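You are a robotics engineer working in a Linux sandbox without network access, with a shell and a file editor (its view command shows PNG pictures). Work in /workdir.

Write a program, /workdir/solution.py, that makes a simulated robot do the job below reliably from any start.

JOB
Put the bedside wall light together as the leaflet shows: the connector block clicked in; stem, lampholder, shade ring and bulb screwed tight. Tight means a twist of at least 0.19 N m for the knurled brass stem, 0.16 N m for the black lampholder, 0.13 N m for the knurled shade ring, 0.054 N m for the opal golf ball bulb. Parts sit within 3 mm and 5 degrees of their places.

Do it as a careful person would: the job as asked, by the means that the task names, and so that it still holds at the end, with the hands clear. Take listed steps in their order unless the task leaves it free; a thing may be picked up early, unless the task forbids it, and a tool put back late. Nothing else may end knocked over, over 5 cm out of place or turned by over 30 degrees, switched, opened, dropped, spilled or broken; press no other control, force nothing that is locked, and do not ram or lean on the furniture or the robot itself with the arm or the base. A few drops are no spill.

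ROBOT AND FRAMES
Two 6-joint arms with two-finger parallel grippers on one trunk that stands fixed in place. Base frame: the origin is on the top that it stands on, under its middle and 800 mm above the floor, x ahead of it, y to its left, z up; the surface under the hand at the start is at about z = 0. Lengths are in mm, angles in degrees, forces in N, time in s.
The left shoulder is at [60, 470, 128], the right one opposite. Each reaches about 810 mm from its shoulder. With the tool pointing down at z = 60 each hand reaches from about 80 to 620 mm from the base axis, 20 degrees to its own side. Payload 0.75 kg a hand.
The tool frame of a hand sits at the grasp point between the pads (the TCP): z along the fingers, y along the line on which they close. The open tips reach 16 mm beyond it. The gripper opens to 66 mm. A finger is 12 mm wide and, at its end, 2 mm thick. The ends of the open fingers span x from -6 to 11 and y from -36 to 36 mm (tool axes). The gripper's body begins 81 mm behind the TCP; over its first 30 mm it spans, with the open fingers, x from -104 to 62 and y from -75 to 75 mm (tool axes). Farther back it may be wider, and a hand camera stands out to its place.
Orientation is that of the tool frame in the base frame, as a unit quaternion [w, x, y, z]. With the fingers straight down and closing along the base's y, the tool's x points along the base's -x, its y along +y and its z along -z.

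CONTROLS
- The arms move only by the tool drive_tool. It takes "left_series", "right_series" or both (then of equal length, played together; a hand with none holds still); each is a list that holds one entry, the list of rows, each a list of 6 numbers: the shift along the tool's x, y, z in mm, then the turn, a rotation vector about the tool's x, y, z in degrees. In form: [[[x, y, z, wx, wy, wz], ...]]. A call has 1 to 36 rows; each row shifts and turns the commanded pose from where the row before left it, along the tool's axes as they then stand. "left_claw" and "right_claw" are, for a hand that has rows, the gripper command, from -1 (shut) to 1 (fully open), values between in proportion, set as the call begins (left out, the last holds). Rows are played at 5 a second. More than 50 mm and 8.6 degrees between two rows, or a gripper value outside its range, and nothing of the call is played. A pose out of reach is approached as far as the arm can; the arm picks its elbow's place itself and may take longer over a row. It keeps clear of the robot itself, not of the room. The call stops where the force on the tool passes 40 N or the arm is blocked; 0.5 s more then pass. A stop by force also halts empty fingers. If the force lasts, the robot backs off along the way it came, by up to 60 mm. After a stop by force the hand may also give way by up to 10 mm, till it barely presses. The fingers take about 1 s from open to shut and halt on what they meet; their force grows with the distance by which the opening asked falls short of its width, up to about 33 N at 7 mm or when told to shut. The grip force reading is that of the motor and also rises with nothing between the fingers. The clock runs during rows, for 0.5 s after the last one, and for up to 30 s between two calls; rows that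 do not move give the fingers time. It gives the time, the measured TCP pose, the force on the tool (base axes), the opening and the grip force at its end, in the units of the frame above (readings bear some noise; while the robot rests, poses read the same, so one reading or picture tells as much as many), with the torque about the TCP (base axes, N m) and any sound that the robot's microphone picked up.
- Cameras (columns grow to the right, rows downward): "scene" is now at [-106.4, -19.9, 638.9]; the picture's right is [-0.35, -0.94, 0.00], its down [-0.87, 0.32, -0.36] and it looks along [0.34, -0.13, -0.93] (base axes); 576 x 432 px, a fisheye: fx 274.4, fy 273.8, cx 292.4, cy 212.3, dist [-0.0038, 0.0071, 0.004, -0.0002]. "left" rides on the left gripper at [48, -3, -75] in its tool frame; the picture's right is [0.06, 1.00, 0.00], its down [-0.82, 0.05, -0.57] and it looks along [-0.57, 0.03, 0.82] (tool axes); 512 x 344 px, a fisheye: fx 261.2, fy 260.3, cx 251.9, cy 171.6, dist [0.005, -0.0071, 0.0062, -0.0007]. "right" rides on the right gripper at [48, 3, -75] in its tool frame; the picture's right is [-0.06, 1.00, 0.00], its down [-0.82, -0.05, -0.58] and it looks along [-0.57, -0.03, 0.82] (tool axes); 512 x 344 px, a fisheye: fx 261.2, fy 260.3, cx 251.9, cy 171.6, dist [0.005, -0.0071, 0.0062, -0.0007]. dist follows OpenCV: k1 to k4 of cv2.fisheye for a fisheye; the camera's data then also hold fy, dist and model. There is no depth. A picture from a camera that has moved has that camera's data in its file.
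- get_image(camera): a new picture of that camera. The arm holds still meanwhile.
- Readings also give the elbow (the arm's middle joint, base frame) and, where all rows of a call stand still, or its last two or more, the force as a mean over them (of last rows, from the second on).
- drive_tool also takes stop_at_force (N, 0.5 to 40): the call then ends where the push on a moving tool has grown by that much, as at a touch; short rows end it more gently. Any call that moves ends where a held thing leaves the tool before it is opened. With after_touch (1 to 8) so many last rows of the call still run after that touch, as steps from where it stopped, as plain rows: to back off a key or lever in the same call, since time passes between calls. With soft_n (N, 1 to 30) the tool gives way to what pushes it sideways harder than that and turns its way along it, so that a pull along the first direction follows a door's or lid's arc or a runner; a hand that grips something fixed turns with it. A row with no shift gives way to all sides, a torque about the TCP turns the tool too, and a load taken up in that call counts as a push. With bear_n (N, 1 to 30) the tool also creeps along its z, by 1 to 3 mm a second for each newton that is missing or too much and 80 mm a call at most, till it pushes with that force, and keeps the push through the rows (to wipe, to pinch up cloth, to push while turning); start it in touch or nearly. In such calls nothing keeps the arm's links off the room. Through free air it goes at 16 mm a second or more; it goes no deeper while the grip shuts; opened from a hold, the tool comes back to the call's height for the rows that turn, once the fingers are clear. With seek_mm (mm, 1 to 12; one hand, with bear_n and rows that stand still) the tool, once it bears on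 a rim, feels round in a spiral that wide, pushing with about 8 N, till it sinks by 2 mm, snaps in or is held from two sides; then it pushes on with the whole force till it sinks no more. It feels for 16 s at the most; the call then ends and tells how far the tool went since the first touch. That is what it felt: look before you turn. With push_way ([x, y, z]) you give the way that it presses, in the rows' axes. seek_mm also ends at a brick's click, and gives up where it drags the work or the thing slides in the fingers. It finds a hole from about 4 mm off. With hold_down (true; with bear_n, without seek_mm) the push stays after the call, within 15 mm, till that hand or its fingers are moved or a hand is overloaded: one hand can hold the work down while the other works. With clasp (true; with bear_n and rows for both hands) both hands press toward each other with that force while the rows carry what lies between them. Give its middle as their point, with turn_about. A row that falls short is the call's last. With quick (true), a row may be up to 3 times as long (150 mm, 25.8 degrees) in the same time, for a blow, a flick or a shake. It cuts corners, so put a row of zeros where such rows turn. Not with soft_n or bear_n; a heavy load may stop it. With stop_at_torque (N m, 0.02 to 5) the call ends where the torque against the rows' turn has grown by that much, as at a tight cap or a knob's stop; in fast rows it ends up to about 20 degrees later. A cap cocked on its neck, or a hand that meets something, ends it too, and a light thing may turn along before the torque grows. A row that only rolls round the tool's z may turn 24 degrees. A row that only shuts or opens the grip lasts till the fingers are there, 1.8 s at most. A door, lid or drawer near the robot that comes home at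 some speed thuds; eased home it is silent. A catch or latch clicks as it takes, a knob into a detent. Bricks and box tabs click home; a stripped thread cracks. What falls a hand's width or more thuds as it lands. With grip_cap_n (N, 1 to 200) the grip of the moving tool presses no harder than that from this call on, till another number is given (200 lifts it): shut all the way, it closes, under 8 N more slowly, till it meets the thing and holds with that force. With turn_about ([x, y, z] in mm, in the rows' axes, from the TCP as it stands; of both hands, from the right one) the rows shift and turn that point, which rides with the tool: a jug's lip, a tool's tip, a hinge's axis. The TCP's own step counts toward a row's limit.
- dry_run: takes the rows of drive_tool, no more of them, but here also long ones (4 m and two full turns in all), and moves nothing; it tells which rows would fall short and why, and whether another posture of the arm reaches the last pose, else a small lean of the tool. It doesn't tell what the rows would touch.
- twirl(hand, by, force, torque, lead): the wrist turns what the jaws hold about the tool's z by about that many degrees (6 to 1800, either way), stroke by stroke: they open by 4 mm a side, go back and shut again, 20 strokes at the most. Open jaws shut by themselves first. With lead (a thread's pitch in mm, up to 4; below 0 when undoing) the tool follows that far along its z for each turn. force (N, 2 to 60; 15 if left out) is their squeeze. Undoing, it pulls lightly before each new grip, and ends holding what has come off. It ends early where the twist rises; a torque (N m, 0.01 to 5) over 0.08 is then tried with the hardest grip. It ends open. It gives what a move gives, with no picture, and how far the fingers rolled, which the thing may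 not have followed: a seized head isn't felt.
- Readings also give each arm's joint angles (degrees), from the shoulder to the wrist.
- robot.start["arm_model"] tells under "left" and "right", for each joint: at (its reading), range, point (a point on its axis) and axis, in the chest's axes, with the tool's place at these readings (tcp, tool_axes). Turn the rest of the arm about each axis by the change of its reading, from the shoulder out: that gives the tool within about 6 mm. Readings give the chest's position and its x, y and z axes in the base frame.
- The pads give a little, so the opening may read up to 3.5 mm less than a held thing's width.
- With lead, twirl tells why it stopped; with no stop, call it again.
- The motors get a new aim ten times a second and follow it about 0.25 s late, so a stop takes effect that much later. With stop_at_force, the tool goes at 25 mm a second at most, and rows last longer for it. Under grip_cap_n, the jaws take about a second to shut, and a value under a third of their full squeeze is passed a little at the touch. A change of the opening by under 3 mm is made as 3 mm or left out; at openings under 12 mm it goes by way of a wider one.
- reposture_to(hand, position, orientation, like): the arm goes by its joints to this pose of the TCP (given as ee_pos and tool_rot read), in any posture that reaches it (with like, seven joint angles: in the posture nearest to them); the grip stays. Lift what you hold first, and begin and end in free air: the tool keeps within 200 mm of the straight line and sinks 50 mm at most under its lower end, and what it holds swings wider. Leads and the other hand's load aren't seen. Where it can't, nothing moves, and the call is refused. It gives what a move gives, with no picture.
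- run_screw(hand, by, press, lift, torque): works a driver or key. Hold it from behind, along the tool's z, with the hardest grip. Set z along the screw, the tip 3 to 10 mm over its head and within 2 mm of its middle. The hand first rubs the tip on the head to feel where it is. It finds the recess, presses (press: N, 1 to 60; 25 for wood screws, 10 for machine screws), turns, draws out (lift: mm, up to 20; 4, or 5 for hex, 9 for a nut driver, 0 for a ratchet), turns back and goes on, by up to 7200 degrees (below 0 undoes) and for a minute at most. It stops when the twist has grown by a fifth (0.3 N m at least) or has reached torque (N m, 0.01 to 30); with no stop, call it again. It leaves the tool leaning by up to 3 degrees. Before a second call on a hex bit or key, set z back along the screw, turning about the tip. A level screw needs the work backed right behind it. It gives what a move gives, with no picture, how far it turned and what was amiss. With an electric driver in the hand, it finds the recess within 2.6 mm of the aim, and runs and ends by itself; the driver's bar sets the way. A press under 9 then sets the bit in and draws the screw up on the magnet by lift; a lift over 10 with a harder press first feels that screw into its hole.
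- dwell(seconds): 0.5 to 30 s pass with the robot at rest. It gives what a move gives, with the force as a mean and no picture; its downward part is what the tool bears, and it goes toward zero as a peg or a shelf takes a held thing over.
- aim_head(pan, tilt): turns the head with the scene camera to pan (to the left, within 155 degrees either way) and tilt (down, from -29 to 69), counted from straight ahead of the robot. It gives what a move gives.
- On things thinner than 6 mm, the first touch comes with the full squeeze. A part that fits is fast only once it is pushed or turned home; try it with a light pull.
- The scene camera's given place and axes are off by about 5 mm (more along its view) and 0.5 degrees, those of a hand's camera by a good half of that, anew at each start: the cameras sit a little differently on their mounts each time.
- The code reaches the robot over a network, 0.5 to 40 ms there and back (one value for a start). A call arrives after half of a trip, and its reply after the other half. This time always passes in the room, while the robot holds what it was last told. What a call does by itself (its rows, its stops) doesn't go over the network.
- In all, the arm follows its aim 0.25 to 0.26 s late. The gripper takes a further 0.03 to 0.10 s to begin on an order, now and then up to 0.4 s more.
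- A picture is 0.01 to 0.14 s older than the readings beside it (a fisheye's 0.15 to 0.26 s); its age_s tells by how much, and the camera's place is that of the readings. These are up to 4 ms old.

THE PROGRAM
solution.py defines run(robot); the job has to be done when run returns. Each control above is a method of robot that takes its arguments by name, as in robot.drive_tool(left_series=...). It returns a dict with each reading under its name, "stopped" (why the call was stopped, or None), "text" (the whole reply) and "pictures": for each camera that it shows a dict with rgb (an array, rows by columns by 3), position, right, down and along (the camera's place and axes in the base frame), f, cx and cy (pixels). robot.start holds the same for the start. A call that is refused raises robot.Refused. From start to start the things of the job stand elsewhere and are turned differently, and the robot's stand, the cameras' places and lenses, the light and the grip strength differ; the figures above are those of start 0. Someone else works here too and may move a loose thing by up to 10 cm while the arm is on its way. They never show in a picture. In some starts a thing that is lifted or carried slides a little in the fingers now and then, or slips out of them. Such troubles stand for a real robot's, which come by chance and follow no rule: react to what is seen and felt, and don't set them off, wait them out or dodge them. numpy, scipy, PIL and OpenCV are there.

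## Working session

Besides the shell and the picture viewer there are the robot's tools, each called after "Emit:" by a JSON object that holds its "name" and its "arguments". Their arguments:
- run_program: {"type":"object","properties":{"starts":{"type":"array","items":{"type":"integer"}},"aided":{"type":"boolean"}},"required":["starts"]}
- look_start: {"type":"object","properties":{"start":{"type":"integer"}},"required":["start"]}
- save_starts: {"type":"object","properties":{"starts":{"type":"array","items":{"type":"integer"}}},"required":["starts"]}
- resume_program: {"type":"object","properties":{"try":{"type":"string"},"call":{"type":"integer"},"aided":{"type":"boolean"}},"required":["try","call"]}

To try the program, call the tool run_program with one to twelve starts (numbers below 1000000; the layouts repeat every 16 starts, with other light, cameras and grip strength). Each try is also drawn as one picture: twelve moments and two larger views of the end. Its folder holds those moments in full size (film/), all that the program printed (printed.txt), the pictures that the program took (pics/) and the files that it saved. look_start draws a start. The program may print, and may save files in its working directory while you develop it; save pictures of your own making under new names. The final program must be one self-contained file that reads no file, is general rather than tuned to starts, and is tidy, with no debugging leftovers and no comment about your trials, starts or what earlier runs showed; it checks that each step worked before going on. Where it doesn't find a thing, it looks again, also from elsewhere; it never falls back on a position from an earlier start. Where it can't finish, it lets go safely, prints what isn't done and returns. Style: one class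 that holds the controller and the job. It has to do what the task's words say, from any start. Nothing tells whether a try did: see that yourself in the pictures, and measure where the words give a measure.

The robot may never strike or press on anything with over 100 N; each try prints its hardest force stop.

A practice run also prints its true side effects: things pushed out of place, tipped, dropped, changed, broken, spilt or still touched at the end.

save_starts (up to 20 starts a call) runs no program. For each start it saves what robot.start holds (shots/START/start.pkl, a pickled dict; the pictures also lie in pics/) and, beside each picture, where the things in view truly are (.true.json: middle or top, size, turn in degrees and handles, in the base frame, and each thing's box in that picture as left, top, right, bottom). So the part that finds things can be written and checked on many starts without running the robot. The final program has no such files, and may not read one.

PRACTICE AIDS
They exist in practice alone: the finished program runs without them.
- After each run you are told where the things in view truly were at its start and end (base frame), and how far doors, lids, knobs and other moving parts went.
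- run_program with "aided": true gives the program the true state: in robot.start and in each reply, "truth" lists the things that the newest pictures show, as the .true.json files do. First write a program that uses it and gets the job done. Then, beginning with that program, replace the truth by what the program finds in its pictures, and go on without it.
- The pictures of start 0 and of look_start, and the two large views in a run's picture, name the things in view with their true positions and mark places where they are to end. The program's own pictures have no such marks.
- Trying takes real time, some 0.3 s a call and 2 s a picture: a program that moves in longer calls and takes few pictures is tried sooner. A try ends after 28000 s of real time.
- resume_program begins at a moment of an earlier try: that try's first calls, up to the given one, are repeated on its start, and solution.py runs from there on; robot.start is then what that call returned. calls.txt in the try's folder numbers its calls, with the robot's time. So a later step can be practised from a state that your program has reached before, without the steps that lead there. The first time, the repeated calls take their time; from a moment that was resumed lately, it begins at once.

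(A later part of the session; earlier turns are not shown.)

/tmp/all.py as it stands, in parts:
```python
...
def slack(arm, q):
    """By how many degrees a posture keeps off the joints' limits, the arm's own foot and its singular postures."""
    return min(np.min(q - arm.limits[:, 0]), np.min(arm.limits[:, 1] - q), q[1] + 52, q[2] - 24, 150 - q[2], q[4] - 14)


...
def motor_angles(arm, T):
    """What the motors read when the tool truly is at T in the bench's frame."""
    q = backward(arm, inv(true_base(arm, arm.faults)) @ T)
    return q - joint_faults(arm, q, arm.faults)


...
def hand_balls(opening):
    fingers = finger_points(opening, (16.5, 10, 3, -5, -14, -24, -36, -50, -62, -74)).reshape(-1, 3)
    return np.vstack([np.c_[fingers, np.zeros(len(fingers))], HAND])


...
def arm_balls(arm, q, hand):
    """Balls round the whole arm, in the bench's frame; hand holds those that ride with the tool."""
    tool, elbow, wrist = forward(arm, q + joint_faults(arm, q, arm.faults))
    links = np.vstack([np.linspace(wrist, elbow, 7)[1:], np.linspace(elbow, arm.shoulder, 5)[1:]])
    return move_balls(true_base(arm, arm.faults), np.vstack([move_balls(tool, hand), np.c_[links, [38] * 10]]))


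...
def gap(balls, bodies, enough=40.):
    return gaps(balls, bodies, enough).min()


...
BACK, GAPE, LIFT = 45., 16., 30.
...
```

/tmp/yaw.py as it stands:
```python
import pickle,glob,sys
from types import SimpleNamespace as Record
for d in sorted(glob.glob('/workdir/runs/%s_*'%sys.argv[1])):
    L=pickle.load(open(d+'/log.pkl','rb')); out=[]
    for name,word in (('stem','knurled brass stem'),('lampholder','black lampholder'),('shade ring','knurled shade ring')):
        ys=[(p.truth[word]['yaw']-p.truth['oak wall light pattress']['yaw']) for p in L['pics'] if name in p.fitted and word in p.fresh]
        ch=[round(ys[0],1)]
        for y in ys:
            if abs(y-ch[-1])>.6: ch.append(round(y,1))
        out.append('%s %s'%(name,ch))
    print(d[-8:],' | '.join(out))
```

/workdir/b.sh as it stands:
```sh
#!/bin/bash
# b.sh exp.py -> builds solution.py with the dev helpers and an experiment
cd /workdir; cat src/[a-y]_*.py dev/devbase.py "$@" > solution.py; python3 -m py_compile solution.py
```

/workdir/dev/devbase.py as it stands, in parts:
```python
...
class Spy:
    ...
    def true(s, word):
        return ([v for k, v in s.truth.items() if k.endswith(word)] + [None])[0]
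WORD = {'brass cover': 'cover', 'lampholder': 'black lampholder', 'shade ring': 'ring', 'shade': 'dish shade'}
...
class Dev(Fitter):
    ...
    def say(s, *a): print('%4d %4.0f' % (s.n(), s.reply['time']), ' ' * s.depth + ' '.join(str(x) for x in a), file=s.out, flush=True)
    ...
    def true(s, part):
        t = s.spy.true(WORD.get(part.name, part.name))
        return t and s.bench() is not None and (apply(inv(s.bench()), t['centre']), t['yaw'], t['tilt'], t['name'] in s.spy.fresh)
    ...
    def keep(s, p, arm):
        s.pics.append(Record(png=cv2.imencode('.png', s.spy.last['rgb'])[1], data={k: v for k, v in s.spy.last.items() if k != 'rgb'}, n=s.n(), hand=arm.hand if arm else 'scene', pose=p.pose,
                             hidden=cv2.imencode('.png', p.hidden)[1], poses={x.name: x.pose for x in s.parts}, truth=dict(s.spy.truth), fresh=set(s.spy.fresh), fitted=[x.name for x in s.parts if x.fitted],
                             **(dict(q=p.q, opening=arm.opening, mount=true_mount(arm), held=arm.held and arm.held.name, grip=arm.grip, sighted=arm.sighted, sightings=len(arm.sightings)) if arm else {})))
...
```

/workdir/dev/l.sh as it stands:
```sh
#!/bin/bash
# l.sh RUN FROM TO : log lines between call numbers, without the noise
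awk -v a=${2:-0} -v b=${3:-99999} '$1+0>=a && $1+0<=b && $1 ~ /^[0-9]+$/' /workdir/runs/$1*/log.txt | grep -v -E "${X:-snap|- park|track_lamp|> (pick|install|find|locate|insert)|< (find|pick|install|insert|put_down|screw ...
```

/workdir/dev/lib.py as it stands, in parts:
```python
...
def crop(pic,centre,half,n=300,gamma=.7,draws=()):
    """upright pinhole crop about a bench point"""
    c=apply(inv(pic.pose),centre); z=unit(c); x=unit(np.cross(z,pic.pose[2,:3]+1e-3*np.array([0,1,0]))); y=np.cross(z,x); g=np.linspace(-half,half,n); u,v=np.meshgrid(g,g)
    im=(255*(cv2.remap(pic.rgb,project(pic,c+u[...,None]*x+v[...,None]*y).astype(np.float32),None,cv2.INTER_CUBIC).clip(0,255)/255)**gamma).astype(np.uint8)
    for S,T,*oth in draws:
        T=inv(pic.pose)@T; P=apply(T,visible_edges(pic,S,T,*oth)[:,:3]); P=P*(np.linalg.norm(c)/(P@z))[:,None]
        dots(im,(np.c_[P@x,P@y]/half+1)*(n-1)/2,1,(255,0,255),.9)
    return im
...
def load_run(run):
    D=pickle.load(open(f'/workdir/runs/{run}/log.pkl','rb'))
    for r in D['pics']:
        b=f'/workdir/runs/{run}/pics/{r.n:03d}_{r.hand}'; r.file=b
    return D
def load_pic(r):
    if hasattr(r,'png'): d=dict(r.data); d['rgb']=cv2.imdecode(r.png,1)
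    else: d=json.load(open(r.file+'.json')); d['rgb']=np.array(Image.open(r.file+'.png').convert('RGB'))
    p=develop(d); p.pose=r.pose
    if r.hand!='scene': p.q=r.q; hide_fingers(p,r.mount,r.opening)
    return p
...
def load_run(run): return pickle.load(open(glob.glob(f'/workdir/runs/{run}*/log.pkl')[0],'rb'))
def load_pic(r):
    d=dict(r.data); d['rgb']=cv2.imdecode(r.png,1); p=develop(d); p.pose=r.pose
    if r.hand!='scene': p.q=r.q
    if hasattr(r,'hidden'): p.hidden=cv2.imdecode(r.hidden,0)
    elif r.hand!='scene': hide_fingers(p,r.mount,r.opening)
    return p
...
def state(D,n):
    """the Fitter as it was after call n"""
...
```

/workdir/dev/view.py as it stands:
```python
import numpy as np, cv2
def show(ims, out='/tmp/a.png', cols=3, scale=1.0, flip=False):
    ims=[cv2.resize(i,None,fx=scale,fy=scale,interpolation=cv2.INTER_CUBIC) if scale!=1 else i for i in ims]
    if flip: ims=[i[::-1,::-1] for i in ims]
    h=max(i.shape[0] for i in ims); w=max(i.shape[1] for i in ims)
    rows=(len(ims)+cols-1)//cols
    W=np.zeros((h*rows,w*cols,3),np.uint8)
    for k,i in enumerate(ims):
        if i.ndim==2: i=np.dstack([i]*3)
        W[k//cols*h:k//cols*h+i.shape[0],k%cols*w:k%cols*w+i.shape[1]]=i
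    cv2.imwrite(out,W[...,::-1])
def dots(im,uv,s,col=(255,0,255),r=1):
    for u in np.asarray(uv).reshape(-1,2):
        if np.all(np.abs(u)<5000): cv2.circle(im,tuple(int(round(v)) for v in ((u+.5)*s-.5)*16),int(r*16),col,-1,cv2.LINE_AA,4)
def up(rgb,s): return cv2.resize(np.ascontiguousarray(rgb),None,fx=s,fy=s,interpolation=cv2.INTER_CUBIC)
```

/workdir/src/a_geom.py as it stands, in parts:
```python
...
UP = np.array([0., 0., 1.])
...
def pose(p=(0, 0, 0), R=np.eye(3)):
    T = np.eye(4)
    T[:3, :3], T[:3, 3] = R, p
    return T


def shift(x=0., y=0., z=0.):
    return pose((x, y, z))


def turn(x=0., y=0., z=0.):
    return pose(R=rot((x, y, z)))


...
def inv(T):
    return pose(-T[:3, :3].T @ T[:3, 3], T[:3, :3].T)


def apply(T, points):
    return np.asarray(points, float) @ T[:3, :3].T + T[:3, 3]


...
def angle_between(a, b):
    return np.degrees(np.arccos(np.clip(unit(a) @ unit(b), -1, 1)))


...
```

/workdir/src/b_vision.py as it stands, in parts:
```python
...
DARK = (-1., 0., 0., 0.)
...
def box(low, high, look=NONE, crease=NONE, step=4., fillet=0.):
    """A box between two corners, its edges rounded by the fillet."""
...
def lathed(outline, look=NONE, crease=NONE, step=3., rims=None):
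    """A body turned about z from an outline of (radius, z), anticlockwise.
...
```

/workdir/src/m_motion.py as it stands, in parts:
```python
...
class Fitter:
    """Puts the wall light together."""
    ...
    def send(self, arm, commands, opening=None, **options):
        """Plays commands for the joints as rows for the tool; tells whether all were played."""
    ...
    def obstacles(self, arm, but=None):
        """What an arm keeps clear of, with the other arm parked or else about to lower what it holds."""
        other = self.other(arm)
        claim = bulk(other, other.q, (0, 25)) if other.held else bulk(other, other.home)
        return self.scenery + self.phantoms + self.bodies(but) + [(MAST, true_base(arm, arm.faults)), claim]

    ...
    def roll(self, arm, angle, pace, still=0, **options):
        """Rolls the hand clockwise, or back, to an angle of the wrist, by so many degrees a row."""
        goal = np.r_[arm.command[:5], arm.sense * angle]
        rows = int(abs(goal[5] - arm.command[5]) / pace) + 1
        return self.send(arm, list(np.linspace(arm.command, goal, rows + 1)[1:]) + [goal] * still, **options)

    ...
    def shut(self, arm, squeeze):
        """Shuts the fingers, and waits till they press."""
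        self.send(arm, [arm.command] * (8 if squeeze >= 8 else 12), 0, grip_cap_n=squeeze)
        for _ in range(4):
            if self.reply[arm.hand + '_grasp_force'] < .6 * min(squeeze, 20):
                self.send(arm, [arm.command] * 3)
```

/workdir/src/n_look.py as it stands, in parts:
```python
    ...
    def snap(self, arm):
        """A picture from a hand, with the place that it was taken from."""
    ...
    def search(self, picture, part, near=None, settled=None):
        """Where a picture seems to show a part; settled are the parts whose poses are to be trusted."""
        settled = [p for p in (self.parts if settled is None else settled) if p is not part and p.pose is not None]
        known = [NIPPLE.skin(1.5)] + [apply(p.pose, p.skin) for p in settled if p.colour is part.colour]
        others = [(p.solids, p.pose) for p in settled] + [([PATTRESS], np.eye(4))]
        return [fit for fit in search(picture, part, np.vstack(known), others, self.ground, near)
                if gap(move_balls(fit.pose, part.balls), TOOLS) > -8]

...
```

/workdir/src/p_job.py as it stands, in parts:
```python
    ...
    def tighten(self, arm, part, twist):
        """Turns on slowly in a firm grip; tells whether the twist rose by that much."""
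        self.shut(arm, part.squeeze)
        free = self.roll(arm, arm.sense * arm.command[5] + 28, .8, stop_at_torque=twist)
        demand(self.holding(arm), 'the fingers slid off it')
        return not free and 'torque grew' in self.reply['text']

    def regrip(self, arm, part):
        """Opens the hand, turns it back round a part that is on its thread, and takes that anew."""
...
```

```bash
cd /workdir && cat > /tmp/yaw2.py <<'E'
import pickle,glob,sys,re
from types import SimpleNamespace as Record
d=glob.glob('/workdir/runs/%s'%sys.argv[1])[0]
L=pickle.load(open(d+'/log.pkl','rb')); ev=[]
W=('knurled brass stem','black lampholder','knurled shade ring','opal golf ball bulb')
last=None
for p in L['pics']:
    if 'brass cover' in p.fitted:
        t=' '.join('%s %5s z%-5s'%(w.split()[-1][:4], p.truth[w]['yaw'] if w in p.fresh else '-', p.truth[w]['centre'][2] if w in p.fresh else '') for w in W if w in p.truth and abs(p.truth[w]['centre'][0]-p.truth['oak wall light pattress']['centre'][0])<5 and abs(p.truth[w]['centre'][1]-p.truth['oak wall light pattress']['centre'][1])<5)
        t+=' P %s'%p.truth['oak wall light pattress']['yaw']
        if t!=last: ev.append((p.n,1,'      '+t))
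        last=t
for l in open(d+'/log.txt'):
    if re.search('stroke|tighten|roll to|> fit|!!',l) and l.split()[0].isdigit(): ev.append((int(l.split()[0]),0,re.sub(r'\[[lr] \[.*?\] ','[',re.sub(' +',' ',l.strip()))[:100]))
for e in sorted(ev,key=lambda e:e[:2]):
    if int(sys.argv[2])<=e[0]<=int(sys.argv[3]): print(e[0],e[2])
E
python3 /tmp/yaw2.py 031_start36 165 500
```

```text
165       stem  14.0 z85.0  P -90.0
172 172 371 - stroke False [t0 r80 o24.2 F[ 2.3 -8.3 6.9] tw0.03]
176       stem 130.0 z84.0  P -90.0
181 181 383 !! stopped in row 11 (left hand): the torque grew by the amount asked; the commanded pose is
181 181 387 - stroke True [t0 r-101 o24.2 F[ 2.4 -5.6 5.1] tw-0.12]
185       stem  63.0 z83.0  P -90.0
188 188 396 !! stopped in row 5 (left hand): the torque grew by the amount asked; the commanded pose is 
188 188 399 roll to -137.0 at -163.9 tw -0.01
188 188 399 - tighten True [t0 r-164 o23.8 F[ 1.7 -4.1 3.8] tw-0.01]
194       stem  61.0 z83.0  P -90.0
196 196 414 > fit cup
257 257 534 > fit lampholder
302       stem  61.0 z83.0  lamp -71.0 z146.0 P -90.0
310       stem  61.0 z83.0  lamp -71.0 z130.0 P -90.0
315 315 656 - stroke False [t1 r165 o26.6 F[ 0.5 -1.0 0.7] tw0.07]
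319       stem  61.0 z83.0  lamp -41.0 z129.0 P -90.0
324 324 678 - stroke False [t0 r164 o26.6 F[-0.6 0.6 1.2] tw0.05]
328       stem  61.0 z83.0  lamp -10.0 z127.0 P -90.0
333 333 699 - stroke False [t1 r164 o26.6 F[ 3.5 -10.4 -0.4] tw0.06]
337       stem  61.0 z83.0  lamp  21.0 z126.0 P -90.0
342 342 721 - stroke False [t0 r80 o26.6 F[ 0.6 -2.1 8.3] tw0.02]
346       stem  61.0 z83.0  lamp 136.0 z125.0 P -90.0
349 349 731 !! stopped in row 34 (left hand): the torque grew by the amount asked; the commanded pose is
349 349 739 - stroke True [t1 r60 o26.6 F[ 3.0 -6.0 5.5] tw-0.16]
353       stem  61.0 z83.0  lamp -87.0 z124.0 P -91.0
360 360 754 !! stopped in row 17 (left hand): the torque grew by the amount asked; the commanded pose is
360 360 762 roll to -136.7 at -153.7 tw -0.04
360 360 762 - tighten True [t0 r-154 o26.6 F[ 1.7 -4.8 5.2] tw-0.04]
366       stem  54.0 z83.0  lamp -98.0 z124.0 P -91.0
368 368 777 > fit shade
393       stem     - z      lamp -98.0 z124.0 P -91.0
412       stem  54.0 z83.0  lamp -98.0 z124.0 P -91.0
416 416 877 > fit shade ring
416       stem     - z      lamp -98.0 z124.0 P -91.0
420       stem  54.0 z83.0  lamp -98.0 z124.0 P -91.0
422       stem     - z      lamp -98.0 z124.0 P -91.0
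424       stem  54.0 z83.0  lamp -98.0 z124.0 P -91.0
434       stem     - z      lamp -98.0 z124.0 P -91.0
437       stem     - z      lamp -98.0 z124.0 ring 170.0 z172.0 P -91.0
445 445 940 - stroke False [t2 r164 o41.3 F[-2.8 -6.2 -3.4] tw0.05]
449       stem     - z      lamp -98.0 z124.0 ring -169.0 z134.0 P -90.0
454 454 962 - stroke False [t0 r164 o41.2 F[-3.3 -7.0 -0.6] tw0.05]
458       stem     - z      lamp -98.0 z124.0 ring -138.0 z132.0 P -90.0
463 463 986 - stroke False [t0 r80 o41.2 F[2.0 5.5 0.0] tw0.05]
467       stem     - z      lamp -98.0 z124.0 ring -23.0 z130.0 P -90.0
474 474 1001 !! stopped in row 28 (right hand): the torque grew by the amount asked; the commanded pose 
474 474 1010 - stroke True [t0 r12 o41.3 F[2.1 3.7 3.2] tw-0.11]
478       stem     - z      lamp -100.0 z124.0 ring 163.0 z129.0 P -91.0
485 485 1027 !! stopped in row 12 (right hand): the torque grew by the amount asked; the commanded pose 
485 485 1032 roll to -137.3 at -157.9 tw -0.03
485 485 1032 - tighten True [t0 r-158 o40.8 F[1.7 4.6 5.7] tw-0.03]
491       stem     - z      lamp -105.0 z124.0 ring 156.0 z129.0 P -91.0
495       stem  54.0 z83.0  lamp -105.0 z124.0 ring 156.0 z129.0 P -91.0
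497 497 1057 > fit bulb
497       stem     - z      lamp -105.0 z124.0 ring 156.0 z129.0 P -91.0
```

```bash
cd /workdir && cat > dev/x_tight.py <<'E'

def probing(d, arm, part, twist):
    r = Fitter.tighten(d, arm, part, twist)
    if r:
        name = WORD.get(part.name, part.name)
        d.regrip(arm, part); d.shut(arm, part.squeeze); d.snap(arm); r0 = arm.sense * arm.q[5]
        d.say('PROBE', part.name, 'start yaw', d.spy.true(name)['yaw'], 'tw %.3f' % arm.twist)
        for k in (.6, .8, 1., 1.15, 1.3, 1.5):
            free = Fitter.roll(d, arm, arm.sense * arm.command[5] + 10, .3, stop_at_torque=max(.02, k * part.thread.tight))
            d.send(arm, [arm.command] * 3); d.snap(arm)
            d.say('PROBE', part.name, '%.3f' % (k * part.thread.tight), 'free' if free else d.spy.calls[-3][2]['stopped'][:18], 'rolled %.2f tw %.3f' % (arm.sense * arm.q[5] - r0, arm.twist), 'yaw', d.spy.true(name)['yaw'])
    return r
Dev.tighten = probing
E
./b.sh dev/x_tight.py
```

```text
(no output)
```

Emit:
{"name": "run_program", "arguments": {"starts": [36], "aided": true}}

```text
start 36: the program ran to its end; ended at 248 s after 98 calls; force stops 0; side effects: none; picture: runs/032_start36/film.png
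truly, at the start (base frame, mm): brass wall light cover middle [268.0, 207.0, 25.0], turned 162.0 degrees; brass lampholder cup middle [364.0, -47.0, 20.0], turned 162.0 degrees; enamel dish shade middle [305.0, -205.0, 25.0], turned -90.0 degrees; lever connector block middle [176.0, 15.0, 19.0], turned 170.0 degrees; knurled brass stem middle [175.0, 225.0, 40.0], turned -90.0 degrees; black lampholder middle [266.0, 98.0, 31.0], turned -25.0 degrees; knurled shade ring middle [143.0, -162.0, 19.0], turned 24.0 degrees; opal golf ball bulb middle [393.0, -331.0, 36.0], turned -165.0 degrees; arbor press ram middle [475.0, -330.0, 190.0], slid to -0.0 (shut 0.0, open 40.0); drill driver chuck middle [337.0, 410.0, 208.0], turned to -0.0 degrees (shut 0.0, open 360.0); oak wall light pattress middle [260.0, -10.0, 40.0], turned -90.0 degrees; wall kit board middle [260.0, -10.0, 14.0], turned -90.0 degrees; bedside wall light leaflet middle [528.0, 4.0, 133.0], turned -87.0 degrees; drill driver trigger middle [432.0, 410.0, 160.0], slid to -0.0 (shut 0.0, open 8.0); laser level switch middle [540.0, 300.0, 88.0], turned to -8.0 degrees (shut -8.0, open 8.0); drill driver direction switch middle [462.0, 406.0, 175.0], slid to 0.0 (shut 0.0, open 8.0)
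truly, at the end (base frame, mm): brass wall light cover middle [288.0, 304.0, 25.0], turned 163.0 degrees; brass lampholder cup middle [364.0, -47.0, 20.0], turned 162.0 degrees; enamel dish shade middle [305.0, -205.0, 25.0], turned -90.0 degrees; lever connector block middle [260.0, 24.0, 39.0], turned 90.0 degrees; knurled brass stem middle [175.0, 225.0, 40.0], turned -90.0 degrees; black lampholder middle [266.0, 98.0, 31.0], turned -25.0 degrees; knurled shade ring middle [143.0, -162.0, 19.0], turned 24.0 degrees; opal golf ball bulb middle [393.0, -331.0, 36.0], turned -165.0 degrees; drill driver chuck middle [337.0, 410.0, 208.0], turned to -0.0 degrees (shut 0.0, open 360.0); oak wall light pattress middle [260.0, -10.0, 40.0], turned -90.0 degrees; glue gun switch middle [250.0, -620.0, 149.0], turned to -8.0 degrees (shut -8.0, open 8.0); wall kit board middle [260.0, -10.0, 14.0], turned -90.0 degrees; drill driver trigger middle [432.0, 410.0, 160.0], slid to -0.0 (shut 0.0, open 8.0)
truly, parts that move: arbor press ram slides from 0 (shut) to 40 (open) mm: -0 at the start, -0 to -0 on the way, -0 at the end; drill driver chuck turns from 0 (shut) to 360 (open) degrees: -0 at the start, -0 to -0 on the way, -0 at the end; drill driver trigger slides from 0 (shut) to 8 (open) mm: -0 at the start, -0 to -0 on the way, -0 at the end; laser level switch turns from -8 (shut) to 8 (open) degrees: -8 at the start, -8 to -8 on the way, -8 at the end; drill driver direction switch slides from 0 (shut) to 8 (open) mm: 0 at the start, 0 to 0 on the way, 0 at the end; drill driver battery release button slides from 0 (shut) to 4 (open) mm: -0 at the start, -0 to -0 on the way, -0 at the end; glue gun switch turns from -8 (shut) to 8 (open) degrees: -8 at the start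, -8 to -8 on the way, -8 at the end; arbor press lever turns from 0 (shut) to 100 (open) degrees: -0 at the start, -0 to -0 on the way, -0 at the end
connector block: fitted
brass cover: it has been moved
brass cover: no hand can take it from where it lies
brass cover: no hand can take it from where it lies
brass cover: no hand can take it from where it lies
brass cover: no hand can take it from where it lies
Stopped: dev: too many setbacks.
Not done: brass cover, stem, cup, lampholder, shade, shade ring, bulb.
```

```bash
cd /workdir && grep -E "PROBE" runs/032_*/log.txt | cut -c1-160; python3 /tmp/yaw.py 032
```

```text
Traceback (most recent call last):
  File "/tmp/yaw.py", line 7, in <module>
    ch=[round(ys[0],1)]
              ~~^^^
IndexError: list index out of range
```

```bash
cd /workdir && X="snap|park" dev/l.sh 032 55 100 | head -50; sed -n 1,200p dev/dry.py | cut -c1-220; grep -n "def state" -A14 dev/lib.py | cut -c1-220
```

```text
 55 121 - lower <[-0.5 33.7 33.6] t0.1 h-90> [l [-0.6 33.1 54.2] t0 r20 foot [-0.5 33.7 33.6] t0.1 o16.9 F[0.8 -1.6 3.0] tw-0.01] 
 55 121 < insert <[-0.5 33.7 32.1] t0.0 h-90> [l [-0.6 33.1 54.2] t0 r20 foot [-0.5 33.7 33.6] t0.1 o16.9 F[0.8 -1.6 3.0] tw-0.01] 
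 56 122 - lower <[-0.3 33.2 33.2] t0.3 h-90> [l [-0.4 32.7 53.8] t0 r20 foot [-0.3 33.2 33.2] t0.3 o16.9 F[0.3 -0.5 7.4] tw-0.05] 
 57 124 push [l [-1.0 32.5 52.5] t0 r20 foot [-0.8 33.0 32.0] t0.4 o16.9 F[1.8 -4.2 16.9] tw-0.01]
 57 124 - press True [l [-1.0 32.5 52.5] t0 r20 foot [-0.8 33.0 32.0] t0.4 o16.9 F[1.8 -4.2 16.9] tw-0.01] 
 59 127 - release [l [-1.4 33.4 51.8] t0 r20 o33.8 F[0.1 -0.1 2.0] tw-0.01] 
 61 130 - withdraw [l [-1.5 32.9 96.6] t0 r20 o65.9 F[0.7 -1.0 -4.2] tw-0.00] 
 61 130 < install 
 61 130 == MARK inspect connector block
 61 130 > inspect connector block
 65 138 fit connector block <[0.0 34.2 32.1] t0.0 h90> -> <[-0.1 34.2 33.2] t0.7 h90> 0.88 of 180
 65 138 fit connector block <[0.0 34.2 33.8] t0.0 h90> -> <[-0.1 34.3 33.3] t0.7 h90> 0.88 of 180
 65 138 fit connector block <[0.0 34.2 35.4] t0.0 h90> -> <[-0.2 34.3 33.3] t0.7 h90> 0.88 of 180
 65 138 fit connector block <[0.0 34.2 37.1] t0.0 h90> -> <[-0.2 34.3 33.4] t0.7 h90> 0.88 of 180
 65 138 < inspect True connector block: mine [-0.2 34.2 40.4] t0.7 ERR [-0.2 0.2 1.4] t0 y90 
 65 138 < fit cpu 8
 65 138 > fit brass cover
 65 138 == MARK find brass cover
 65 138 > find brass cover
 67 143 - survey 
 67 143 > locate brass cover [8.7 217.2 24.7]
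 71 156 < locate True brass cover: mine [7.5 217.4 25.3] t0.0 ERR [-0.5 0.4 0.3] t0 y162 
 71 156 < find cpu 5
 71 156 - choose_move move(brass cover left tilt 0 w 56 final True <[7.5 217.4 12.3] t0.0 h-18> -> <[0.0 0.0 30.0] t0.0 h-90>) 
 71 156 > track_lamp left
 71 156 < track_lamp 
 71 156 > pick move(brass cover left tilt 0 w 56 final True <[7.5 217.4 12.3] t0.0 h-18> -> <[0.0 0.0 30.0] t0.0 h-90>)
 73 160 XX confirm it has been moved [l [10.8 216.6 84.1] t0 r-38 o65.9 F[0.2 0.0 2.4] tw0.03]
 73 160 > recover move(brass cover left tilt 0 w 56 final True <[7.5 217.4 12.3] t0.0 h-18> -> <[0.0 0.0 30.0] t0.0 h-90>)
 73 160 < recover 
 73 160 == MARK find brass cover
 73 160 > find brass cover
 75 164 - survey 
 75 164 > locate brass cover [28.3 314.6 24.8]
 79 178 < locate True brass cover: mine [26.5 315.0 24.9] t1.5 ERR [-1.5 1.0 -0.1] t0 y163 
 79 178 < find cpu 3
 79 178 XX make_room no hand can take it from where it lies
 79 178 > recover move(brass cover left tilt 0 w 56 final True <[7.5 217.4 12.3] t0.0 h-18> -> <[0.0 0.0 30.0] t0.0 h-90>)
 79 178 < recover 
 79 178 == MARK find brass cover
 79 178 > find brass cover
 81 185 - survey 
 81 185 > locate brass cover [28.3 314.8 24.8]
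 85 198 < locate True brass cover: mine [26.5 315.1 25.1] t1.3 ERR [-1.5 1.1 0.1] t0 y163 
 85 198 < find cpu 4
 85 198 XX make_room no hand can take it from where it lies
 85 198 > recover move(brass cover left tilt 0 w 56 final True <[7.5 217.4 12.3] t0.0 h-18> -> <[0.0 0.0 30.0] t0.0 h-90>)
 85 198 < recover 
 85 198 == MARK find brass cover
 85 198 > find brass cover
# dry.py SEED0 N : planner + routes on random scenes with a perfect robot
import os; os.environ['OMP_NUM_THREADS']='1'
exec(open('/workdir/dev/lib.py').read())
import re,io,contextlib,traceback
cv2.setNumThreads(1)
def layouts():
    if os.path.exists('/tmp/lay.pkl'): return pickle.load(open('/tmp/lay.pkl','rb'))
    out={}
    for f in sorted(glob.glob('/workdir/runs/0[23]*_start*/log.pkl'))[::-1]:
        k=int(f.split('start')[1].split('/')[0])%16
        if k in out or int(f.split('runs/')[1][:3])<26: continue
        D=pickle.load(open(f,'rb')); log=open(f[:-3]+'txt').read(); poses={}
        for name in PARTS:
            m=re.search(r'^ *(\d+) +\d+ +< locate True %s:'%name,log,re.M)
            if m: poses[name]=[r for r in D['pics'] if r.n>int(m.group(1))][0].poses[name]
        if len(poses)==8: out[k]=(D['marks'][min(D['marks'])],poses)
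    pickle.dump(out,open('/tmp/lay.pkl','wb')); return out
class Dry(Fitter):
    def follow(s,arm,path,*a,opening=None,**k):
        arm.parked=False; arm.q=arm.command=np.array(path[-1]); 
        if arm.held: arm.held.pose=s.tool(arm)@arm.grip
        return True
    def spread(s,arm,o): arm.opening=o; arm.parked=False
    def shut(s,arm,q): pass
    def holding(s,arm): return True
    def snap(s,arm): arm.sighted=True; return Record(pose=s.tool(arm)@true_mount(arm),arm=arm)
    def confirm(s,arm,part,start): return start,0
    def measure_held(s,arm,watched=False):
        if watched and s.other(arm).parked: demand(s.look_at(arm.held.pose[:3,3],125+arm.held.radius,s.other(arm),tilts=(20,35,50,65),slope=arm.held.watched),'no watch')
    def locate(s,part,near):
        P=[]
        for _ in range(2):
            p=s.look_at(near,125+part.radius,unlike=[x.pose[:3,3] for x in P]); demand(p,'no view'); P.append(p)
        s.angles.append((round(angle_between(P[0].pose[:3,3]-near,P[1].pose[:3,3]-near)),part.name)); return True
    def find(s,part):
        for a in s.arms: s.park(a)
        s.locate(part,apply(part.pose,part.middle))
    def inspect(s,part):
        P=[]
        for _ in range(2):
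            p=s.look_at(apply(part.seat,part.middle),125+part.radius,tilts=(20,35,50),across=True,unlike=[x.pose[:3,3] for x in P]); demand(p,'no seat view'); P.append(p)
        part.pose=part.seat if part.secured or not part.thread else shift(z=7)@part.seat; return True
    def press(s,arm): return True
    def touched(s):
        for a in s.arms: a.sighted=False
    def screw(s,arm,part):
        arm.held=None; part.secured=True; part.pose=part.seat; s.release(arm,12); s.withdraw(arm)
    def reach_thread(s,part): return Fitter.reach_thread(s,part)
    def choose_move(s,part):
        m=Fitter.choose_move(s,part); s.seq.append(m.part.name[:4]+m.arm.hand[0].upper()+('' if m.final else '>')); return m
    def recover(s,move):
        s.seq.append('XX'); s.tb.append([x.name for x in traceback.extract_tb(sys.exc_info()[2])][1:]); Fitter.recover(s,move)
def scene(seed,L):
    rng=np.random.default_rng(seed); k=sorted(L)[seed%len(L)]; c,poses=L[k]
    s=Dry(Record(start=c['start'],Refused=KeyError)); s.seq=[]; s.tb=[]; s.angles=[]
    for a,d in zip(s.arms,c['arms']): vars(a).update(d); a.q=a.command=a.home; a.parked=True; a.opening=66; a.held=None
    s.parts[0].seat[1,3]=c['clip']; s.scenery=KEEP_OUT+[(BENCH+FIXTURES,np.eye(4))]
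    for p in s.parts: p.pose=poses[p.name]
    i=(seed//len(L))%8; part=s.parts[i]
    for p in s.parts[:i]: p.fitted=True; p.pose=p.seat
    drop=rng.random()<.4
    for _ in range(500):
        m=apply(part.pose,part.middle)[:2]
        if drop: xy=m*rng.random()+rng.normal(size=2)*45; R=(part.rests+part.odd)[rng.integers(len(part.rests+part.odd))]; R=(0,73) if part.ball else (0,0) if R==(0,30) else R; T=resting(part,R,rng.uniform(0,360),*xy,s.g
        else:
            xy=m+rot((0,0,rng.uniform(0,360)))[:2,0]*rng.uniform(30,100); T=shift(*xy)@turn(z=rng.uniform(-40,40))@shift(*-m)@part.pose; T=shift(z=s.ground(*xy)-underside(part,T))@T
        if gap(move_balls(shift(z=2.5)@T,part.balls),s.scenery+s.bodies(part))>1: break
    part.pose=T; return s,part,k,drop
if __name__=='__main__':
    L=layouts()
    for seed in range(int(sys.argv[1]),int(sys.argv[1])+int(sys.argv[2])):
        s,part,k,drop=scene(seed,L); T=part.pose; t=time.time(); out=io.StringIO()
        with contextlib.redirect_stdout(out):
            try: s.fit(part); [s.park(a) for a in s.arms]; res='ok'
            except RuntimeError as e: res='FAIL'
        print(seed,res,'L%d'%k,'drop' if drop else 'move',part.name,apply(T,part.middle).round(0),'t%.0f'%tilt_of(T),' '.join(s.seq),'%.0fs'%(time.time()-t),'minang',min(s.angles or [0]),sorted(set(out.getvalue().split('
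92:def state(D,n):
93-    """the Fitter as it was after call n"""
94-    s=offline(D,max(m for m in D['marks'] if m<=n)); s.note([c[2] for c in D['calls'][:n-D['base']] if 'time' in c[2]][-1])
95-    r=[p for p in D['pics'] if p.n<=n][-1]
96-    for p in s.parts: p.pose=r.poses[p.name]; p.fitted=p.name in r.fitted
97-    for a in s.arms:
98-        mine=[p for p in D['pics'] if p.n<=n and p.hand==a.hand]; a.command=a.q.copy(); a.parked=abs(a.q-a.home).max()<4
99-        a.held=mine and mine[-1].held and [p for p in s.parts if p.name==mine[-1].held][0] or None
100-        if a.held: a.grip=mine[-1].grip
101-    return s
```

View /workdir/runs/032_start36/film.png

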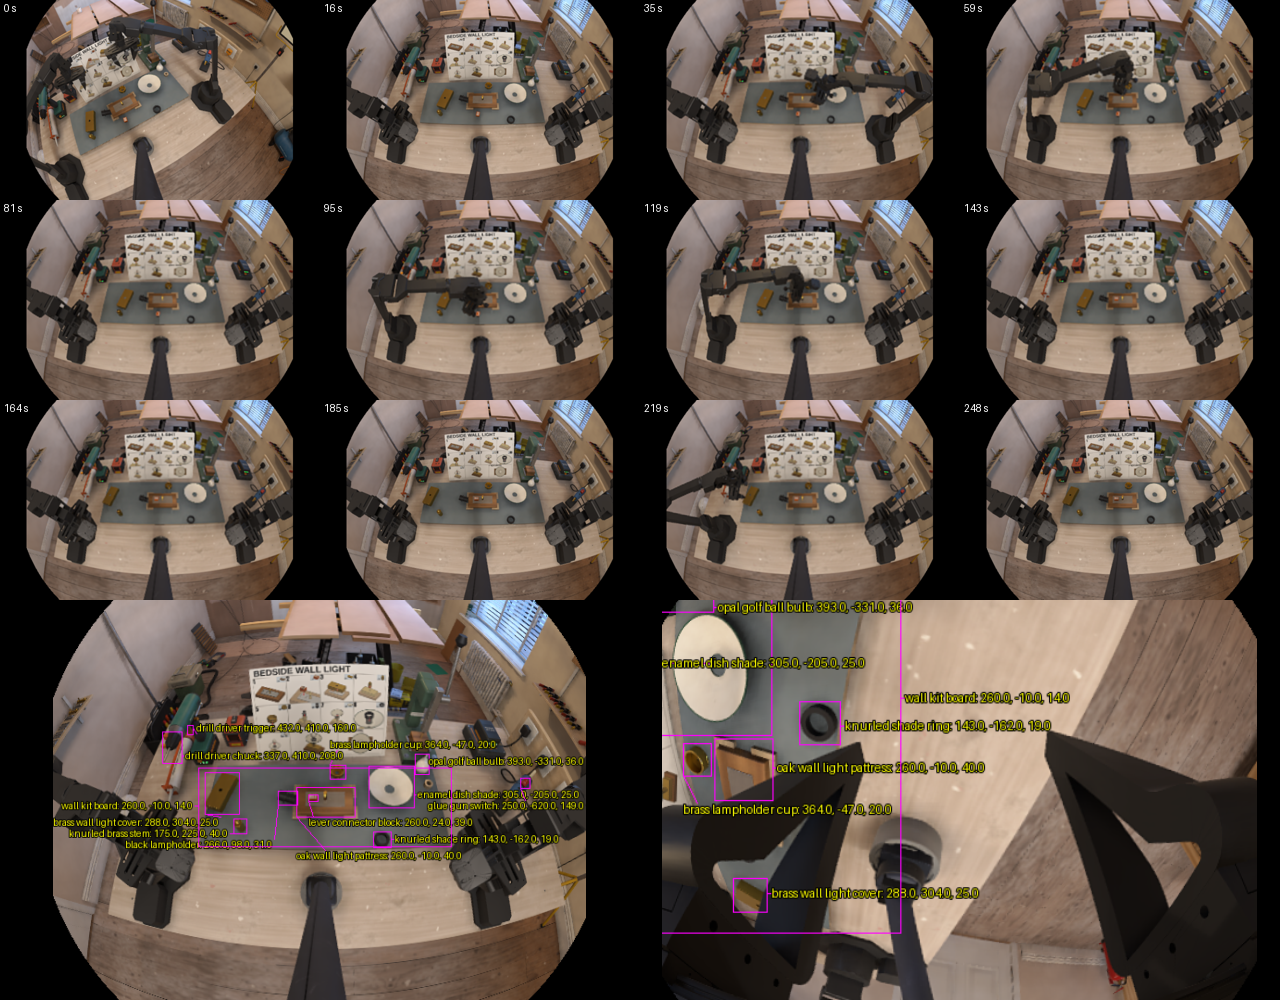

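```bash
cd /workdir && cat > /tmp/t1.py <<'E'
exec(open('/workdir/dev/lib.py').read())
D=pickle.load(open('/workdir/runs/032_start36/log.pkl','rb'))
s=state(D,81); part=s.cover; print(part.pose.round(2)); arm=s.arms[0]
bodies=s.obstacles(arm,part)
for hold in part.holds+part.spare:
  for spin in part.spins:
    tool=part.pose@spin@hold.tool
    steps=(tool, tool @ shift(z=-BACK), shift(z=LIFT) @ tool, tool @ shift(z=-BACK / 2))
    path=[motor_angles(arm,T) for T in steps]
    hand=hand_balls(66); balls=np.vstack([arm_balls(arm,q,hand) for q in path])
    g=[round(gap(balls,[([so],T)]),1) for sol,T in bodies for so in sol]; names=[(i,j) for i,(sol,T) in enumerate(bodies) for j,so in enumerate(sol)]
    k=np.argsort(g)[:2]
    print('tilt %4.0f h%.0f'%(np.degrees(np.arctan2(hold.tool[0,2],-hold.tool[2,2])),apply(hold.tool,(2,0,10))[2]),'slack %.0f'%min(slack(arm,q) for q in path),path[0].round(0),'askew %.2f'%abs(tool[2,1]),[(names[i],float(g[i])) for i in k])
E
python3 /tmp/t1.py
```

```text
[[ -0.96  -0.28  -0.    26.48]
 [  0.28  -0.96   0.03 314.61]
 [ -0.01   0.03   1.    11.88]
 [  0.     0.     0.     1.  ]]
tilt   60 h16 slack 6 [  29.   35.   97.   12.  103. -169.] askew 0.03 [((0, 2), -73.4), ((2, 0), -22.0)]
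tilt   60 h16 slack -21 [  68.    1.  168. -123.   51.  175.] askew 0.03 [((4, 0), 5.6), ((3, 0), 17.6)]
tilt   45 h16 slack 7 [  29.   25.  105.   11.   90. -168.] askew 0.03 [((0, 2), -70.7), ((4, 0), 5.4)]
tilt   45 h16 slack -14 [  57.  -13.  162. -105.   25.  142.] askew 0.03 [((4, 0), 5.4), ((3, 0), 17.4)]
tilt   30 h16 slack 8 [  31.   15.  114.    9.   76. -167.] askew 0.03 [((0, 2), -35.0), ((0, 3), 4.9)]
tilt   30 h16 slack -4 [ 48. -16. 154. -45.  17.  75.] askew 0.03 [((0, 3), 2.8), ((4, 0), 5.8)]
tilt   15 h16 slack 11 [  33.    5.  124.    7.   61. -164.] askew 0.03 [((0, 3), -3.9), ((4, 0), 6.9)]
tilt   15 h16 slack 6 [ 41. -11. 144.  -9.  29.  35.] askew 0.03 [((0, 3), -11.1), ((4, 0), 6.8)]
tilt    0 h16 slack 16 [  36.   -4.  134.    2.   45. -158.] askew 0.03 [((0, 3), -7.0), ((4, 0), 8.5)]
tilt    0 h16 slack 17 [ 36.  -3. 133.   2.  45.  22.] askew 0.03 [((0, 3), -10.1), ((0, 2), 7.4)]
tilt  -15 h16 slack 5 [  41.  -11.  145.   -9.   29. -145.] askew 0.03 [((0, 3), -11.6), ((4, 0), 7.7)]
tilt  -15 h16 slack 27 [ 33.   6. 123.   7.  61.  16.] askew 0.03 [((0, 2), -32.9), ((0, 3), -2.8)]
tilt  -30 h16 slack -4 [  48.  -16.  154.  -46.   16. -103.] askew 0.03 [((0, 3), 6.4), ((4, 0), 7.5)]
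tilt  -30 h16 slack 37 [ 31.  16. 113.   9.  76.  13.] askew 0.03 [((0, 2), -56.4), ((0, 3), 6.1)]
tilt  -45 h16 slack -15 [  58.  -13.  163. -106.   25.  -36.] askew 0.03 [((4, 0), 7.8), ((3, 0), 19.8)]
tilt  -45 h16 slack 28 [ 29.  26. 104.  11.  90.  12.] askew 0.03 [((0, 2), -70.4), ((2, 0), -14.1)]
tilt  -60 h16 slack -22 [  69.    3.  168. -124.   52.   -3.] askew 0.03 [((4, 0), -26.3), ((3, 0), -15.8)]
tilt  -60 h16 slack 15 [ 29.  36.  96.  12. 103.  11.] askew 0.03 [((0, 2), -73.6), ((2, 0), -25.6)]
tilt   30 h20 slack 9 [  31.   15.  114.    9.   76. -166.] askew 0.03 [((0, 2), -35.0), ((0, 3), 4.8)]
tilt   30 h20 slack -3 [ 48. -16. 153. -43.  17.  73.] askew 0.03 [((0, 3), 2.8), ((4, 0), 9.8)]
tilt   15 h20 slack 11 [  33.    5.  124.    7.   62. -164.] askew 0.03 [((0, 3), -4.0), ((4, 0), 10.9)]
tilt   15 h20 slack 7 [ 41. -12. 143.  -8.  30.  34.] askew 0.03 [((0, 3), -11.3), ((4, 0), 10.8)]
tilt    0 h20 slack 16 [  36.   -4.  134.    2.   46. -158.] askew 0.03 [((0, 3), -7.1), ((4, 0), 12.5)]
tilt    0 h20 slack 17 [ 36.  -4. 133.   2.  46.  22.] askew 0.03 [((0, 3), -10.2), ((0, 2), 7.4)]
tilt  -15 h20 slack 6 [  41.  -12.  144.   -9.   30. -145.] askew 0.03 [((0, 3), -11.6), ((4, 0), 11.7)]
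tilt  -15 h20 slack 27 [ 33.   6. 123.   7.  62.  16.] askew 0.03 [((0, 2), -32.9), ((0, 3), -2.9)]
tilt  -30 h20 slack -4 [  48.  -17.  154.  -44.   17. -105.] askew 0.03 [((0, 3), 6.1), ((4, 0), 11.5)]
tilt  -30 h20 slack 37 [ 31.  16. 113.   9.  76.  13.] askew 0.03 [((0, 2), -56.5), ((0, 3), 5.8)]
tilt   30 h25 slack 9 [  31.   14.  114.    9.   77. -166.] askew 0.03 [((0, 2), -35.0), ((0, 3), 4.7)]
tilt   30 h25 slack -3 [ 48. -18. 153. -40.  19.  70.] askew 0.03 [((0, 3), 2.8), ((4, 0), 14.8)]
tilt   15 h25 slack 11 [  33.    4.  123.    7.   63. -164.] askew 0.03 [((0, 3), -4.1), ((4, 0), 15.9)]
tilt   15 h25 slack 7 [ 41. -13. 143.  -8.  32.  34.] askew 0.03 [((0, 3), -11.4), ((4, 0), 15.8)]
tilt    0 h25 slack 17 [  36.   -5.  133.    2.   47. -158.] askew 0.03 [((0, 3), -7.2), ((4, 0), 17.5)]
tilt    0 h25 slack 17 [ 36.  -5. 133.   2.  47.  22.] askew 0.03 [((0, 3), -10.2), ((0, 2), 7.4)]
tilt  -15 h25 slack 6 [  41.  -13.  144.   -8.   31. -145.] askew 0.03 [((0, 3), -11.6), ((4, 0), 16.7)]
tilt  -15 h25 slack 27 [ 33.   5. 123.   7.  63.  16.] askew 0.03 [((0, 2), -32.9), ((0, 3), -3.0)]
tilt  -30 h25 slack -4 [  48.  -18.  154.  -41.   18. -108.] askew 0.03 [((0, 3), 6.1), ((4, 0), 16.5)]
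tilt  -30 h25 slack 37 [ 31.  15. 113.   9.  77.  14.] askew 0.03 [((0, 2), -56.7), ((0, 3), 5.7)]
```

```bash
cd /workdir && sed -n 1,91p dev/lib.py | grep -E "^def |^    \"\"\"" | cut -c1-200; python3 - <<'E'
import json,glob
seen={}
for f in sorted(glob.glob('/workdir/shots/*/*/*.true.json')+glob.glob('/workdir/shots/*/*.true.json')):
    t=json.load(open(f)); t=t['things'] if isinstance(t,dict) else t
    P=[x for x in t if 'pattress' in x['name']]
    if not P: continue
    for x in t:
        if any(w in x['name'] for w in ('drill','caulk','laser','glue','press','dowel')) and x['name'] not in seen:
            seen[x['name']]=1; print(x['name'],[round(a-b) for a,b in zip(x['centre'],P[0]['centre'][:2]+[0])],x.get('size'),x.get('yaw'))
E
```

```text
def draw(im,pic,solids,T,s,others=(),col=(255,0,255),r=.8):
def qmat(q): return Rotation.from_quat([q[1],q[2],q[3],q[0]]).as_matrix()
def fit_dims(make,d,items,iters=6,spread=(10,10,10,4,4,4),reach=3,prior=3.,verbose=True,basis=None):
    """items: list of [pic,T,others]; T is refined in place within spread. make(d)->solids"""
def crop(pic,centre,half,n=300,gamma=.7,draws=()):
    """upright pinhole crop about a bench point"""
def fit_shape(make,d,groups,iters=8,reach=3,prior=2.,spread=(5,5,5,4,4,4)):
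    """groups: [T_bench, pictures]; shared dims d"""
def load_run(run):
def load_pic(r):
def overlay(r,names=None,s=1.5,gamma=.6):
def load_run(run): return pickle.load(open(glob.glob(f'/workdir/runs/{run}*/log.pkl')[0],'rb'))
def load_pic(r):
def offline(D,n):
def pic_at(D,n): return [r for r in D['pics'] if r.n==n][0]
arbor press ram [215, -320, 190] None None
fluted dowel [215, -320, 82] None None
arbor press lever [265, -368, 308] None None
dowel joint block [215, -320, 50] [60.0, 60.0, 40.0] -90.0
glue gun switch [-10, -610, 149] None None
glue gun trigger [-19, -594, 85] None None
drill driver chuck [77, 420, 208] None None
drill driver direction switch [202, 416, 175] None None
drill driver [185, 420, 144] [66.0, 174.0, 182.0] 90.0
laser level switch [280, 310, 88] None None
drill driver trigger [172, 420, 160] None None
laser level [269, 310, 43] [74.0, 91.0, 85.0] -90.0
```

```bash
cd /workdir && grep -A12 "^def crop" dev/lib.py | cut -c1-240; cat > /tmp/t2.py <<'E'
exec(open('/workdir/dev/lib.py').read())
# find hand pictures that show the drill's nose
c=np.array([70,420,208.]); best=[]
for f in sorted(glob.glob('/workdir/runs/03[012]_*/log.pkl')):
    D=pickle.load(open(f,'rb'))
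    for r in D['pics']:
        if r.hand=='right': continue
        v=apply(inv(r.pose),c); a=angle_between(v,UP)
        if a<48 and r.hand=='left': best.append((np.linalg.norm(v),a,f,r))
best.sort(key=lambda b:b[0]); keep=[]
for b in best:
    e=b[3].pose[:3,3]
    if all(angle_between(e-c,k[3].pose[:3,3]-c)>14 for k in keep): keep.append(b)
print(len(best),[(round(k[0]),k[3].pose[:3,3].round()) for k in keep[:6]])
D=pickle.load(open('/workdir/runs/032_start36/log.pkl','rb')); keep=[k[3] for k in keep[:4]]+[[r for r in D['pics'] if r.hand=='scene'][-1]]
pickle.dump(keep,open('/tmp/drill.pkl','wb'))
B=[box((20,385,170),(160,455,245),DARK,DARK)]
show([crop(load_pic(r),c,130,400,draws=[(B,np.eye(4))]) for r in keep],cols=3)
E
python3 /tmp/t2.py
```

```text
def crop(pic,centre,half,n=300,gamma=.7,draws=()):
    """upright pinhole crop about a bench point"""
    c=apply(inv(pic.pose),centre); z=unit(c); x=unit(np.cross(z,pic.pose[2,:3]+1e-3*np.array([0,1,0]))); y=np.cross(z,x); g=np.linspace(-half,half,n); u,v=np.meshgrid(g,g)
    im=(255*(cv2.remap(pic.rgb,project(pic,c+u[...,None]*x+v[...,None]*y).astype(np.float32),None,cv2.INTER_CUBIC).clip(0,255)/255)**gamma).astype(np.uint8)
    for S,T,*oth in draws:
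        T=inv(pic.pose)@T; P=apply(T,visible_edges(pic,S,T,*oth)[:,:3]); P=P*(np.linalg.norm(c)/(P@z))[:,None]
        dots(im,(np.c_[P@x,P@y]/half+1)*(n-1)/2,1,(255,0,255),.9)
    return im
def fit_shape(make,d,groups,iters=8,reach=3,prior=2.,spread=(5,5,5,4,4,4)):
    """groups: [T_bench, pictures]; shared dims d"""
    d=np.array(d,float)+.013; d0=d.copy(); n=len(d); spread=np.array(spread,float)
    for it in range(iters):
        S=make(d); H=np.eye(n)/prior**2; g=(d0-d)/prior**2; sh=[]; Sd=[make(d+1e-3*k) for k in np.eye(n)]
19 [(312, array([ 81., 139.,  73.])), (356, array([-192.,  237.,   51.])), (441, array([-196.,   99.,   65.])), (464, array([-106.,    2.,  304.]))]
```

View /tmp/a.png

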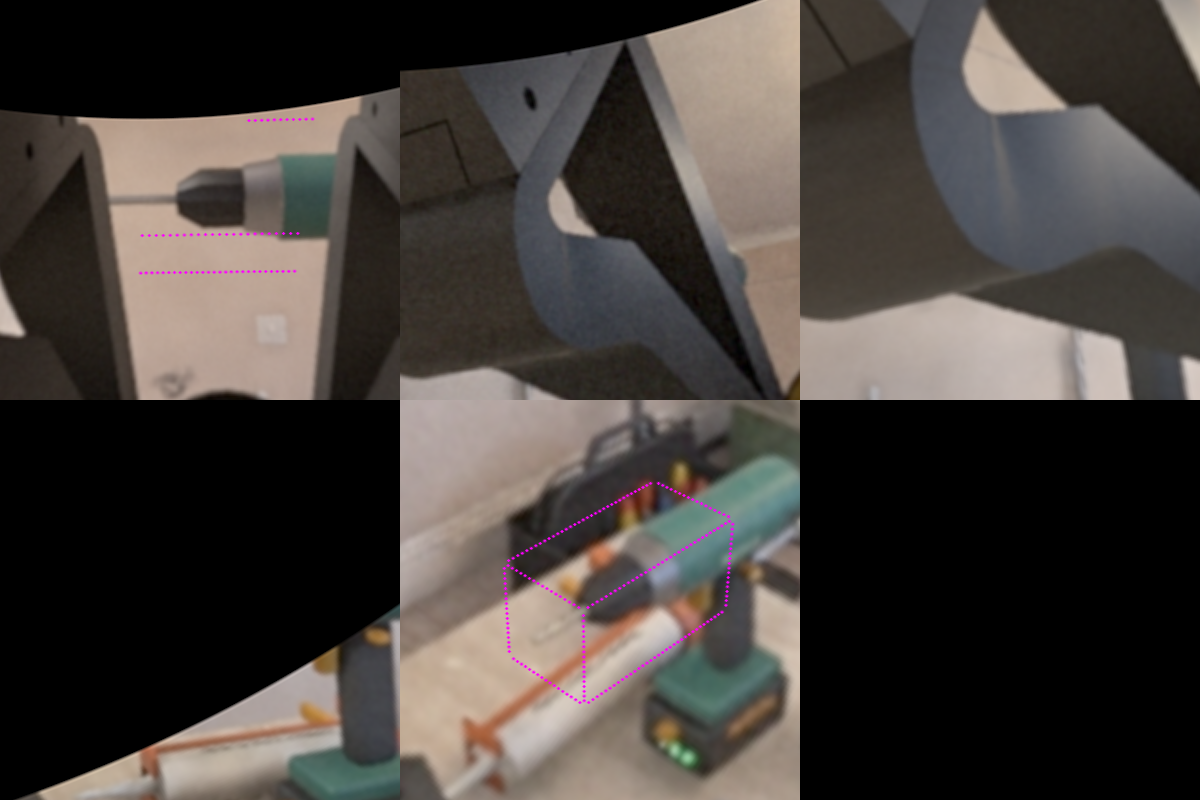

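```bash
cd /workdir && cat > /tmp/t3.py <<'E'
exec(open('/workdir/dev/lib.py').read())
keep=pickle.load(open('/tmp/drill.pkl','rb')); c=np.array([50,420,208.])
D=[lathed([(0,-12),(5,-12),(5,50),(21,55),(22,95),(30,110),(30,160),(0,160)],DARK)]; T=shift(0,420,208)@turn(y=90)
C=[box((-170,470,0),(160,700,75),DARK,DARK)]
ims=[crop(load_pic(r),c,110,400,draws=[(D,T)]) for r in (keep[0],keep[4])]
for f in ('031_start33','031_start29'):
    r=[r for r in load_run(f)['pics'] if r.hand=='scene'][-1]; ims+=[crop(load_pic(r),c,110,400,draws=[(D,T)]),crop(load_pic(r),(0,500,30),220,400,draws=[(C,np.eye(4))])]
show(ims,cols=3)
E
python3 /tmp/t3.py
```

```text
(no output)
```

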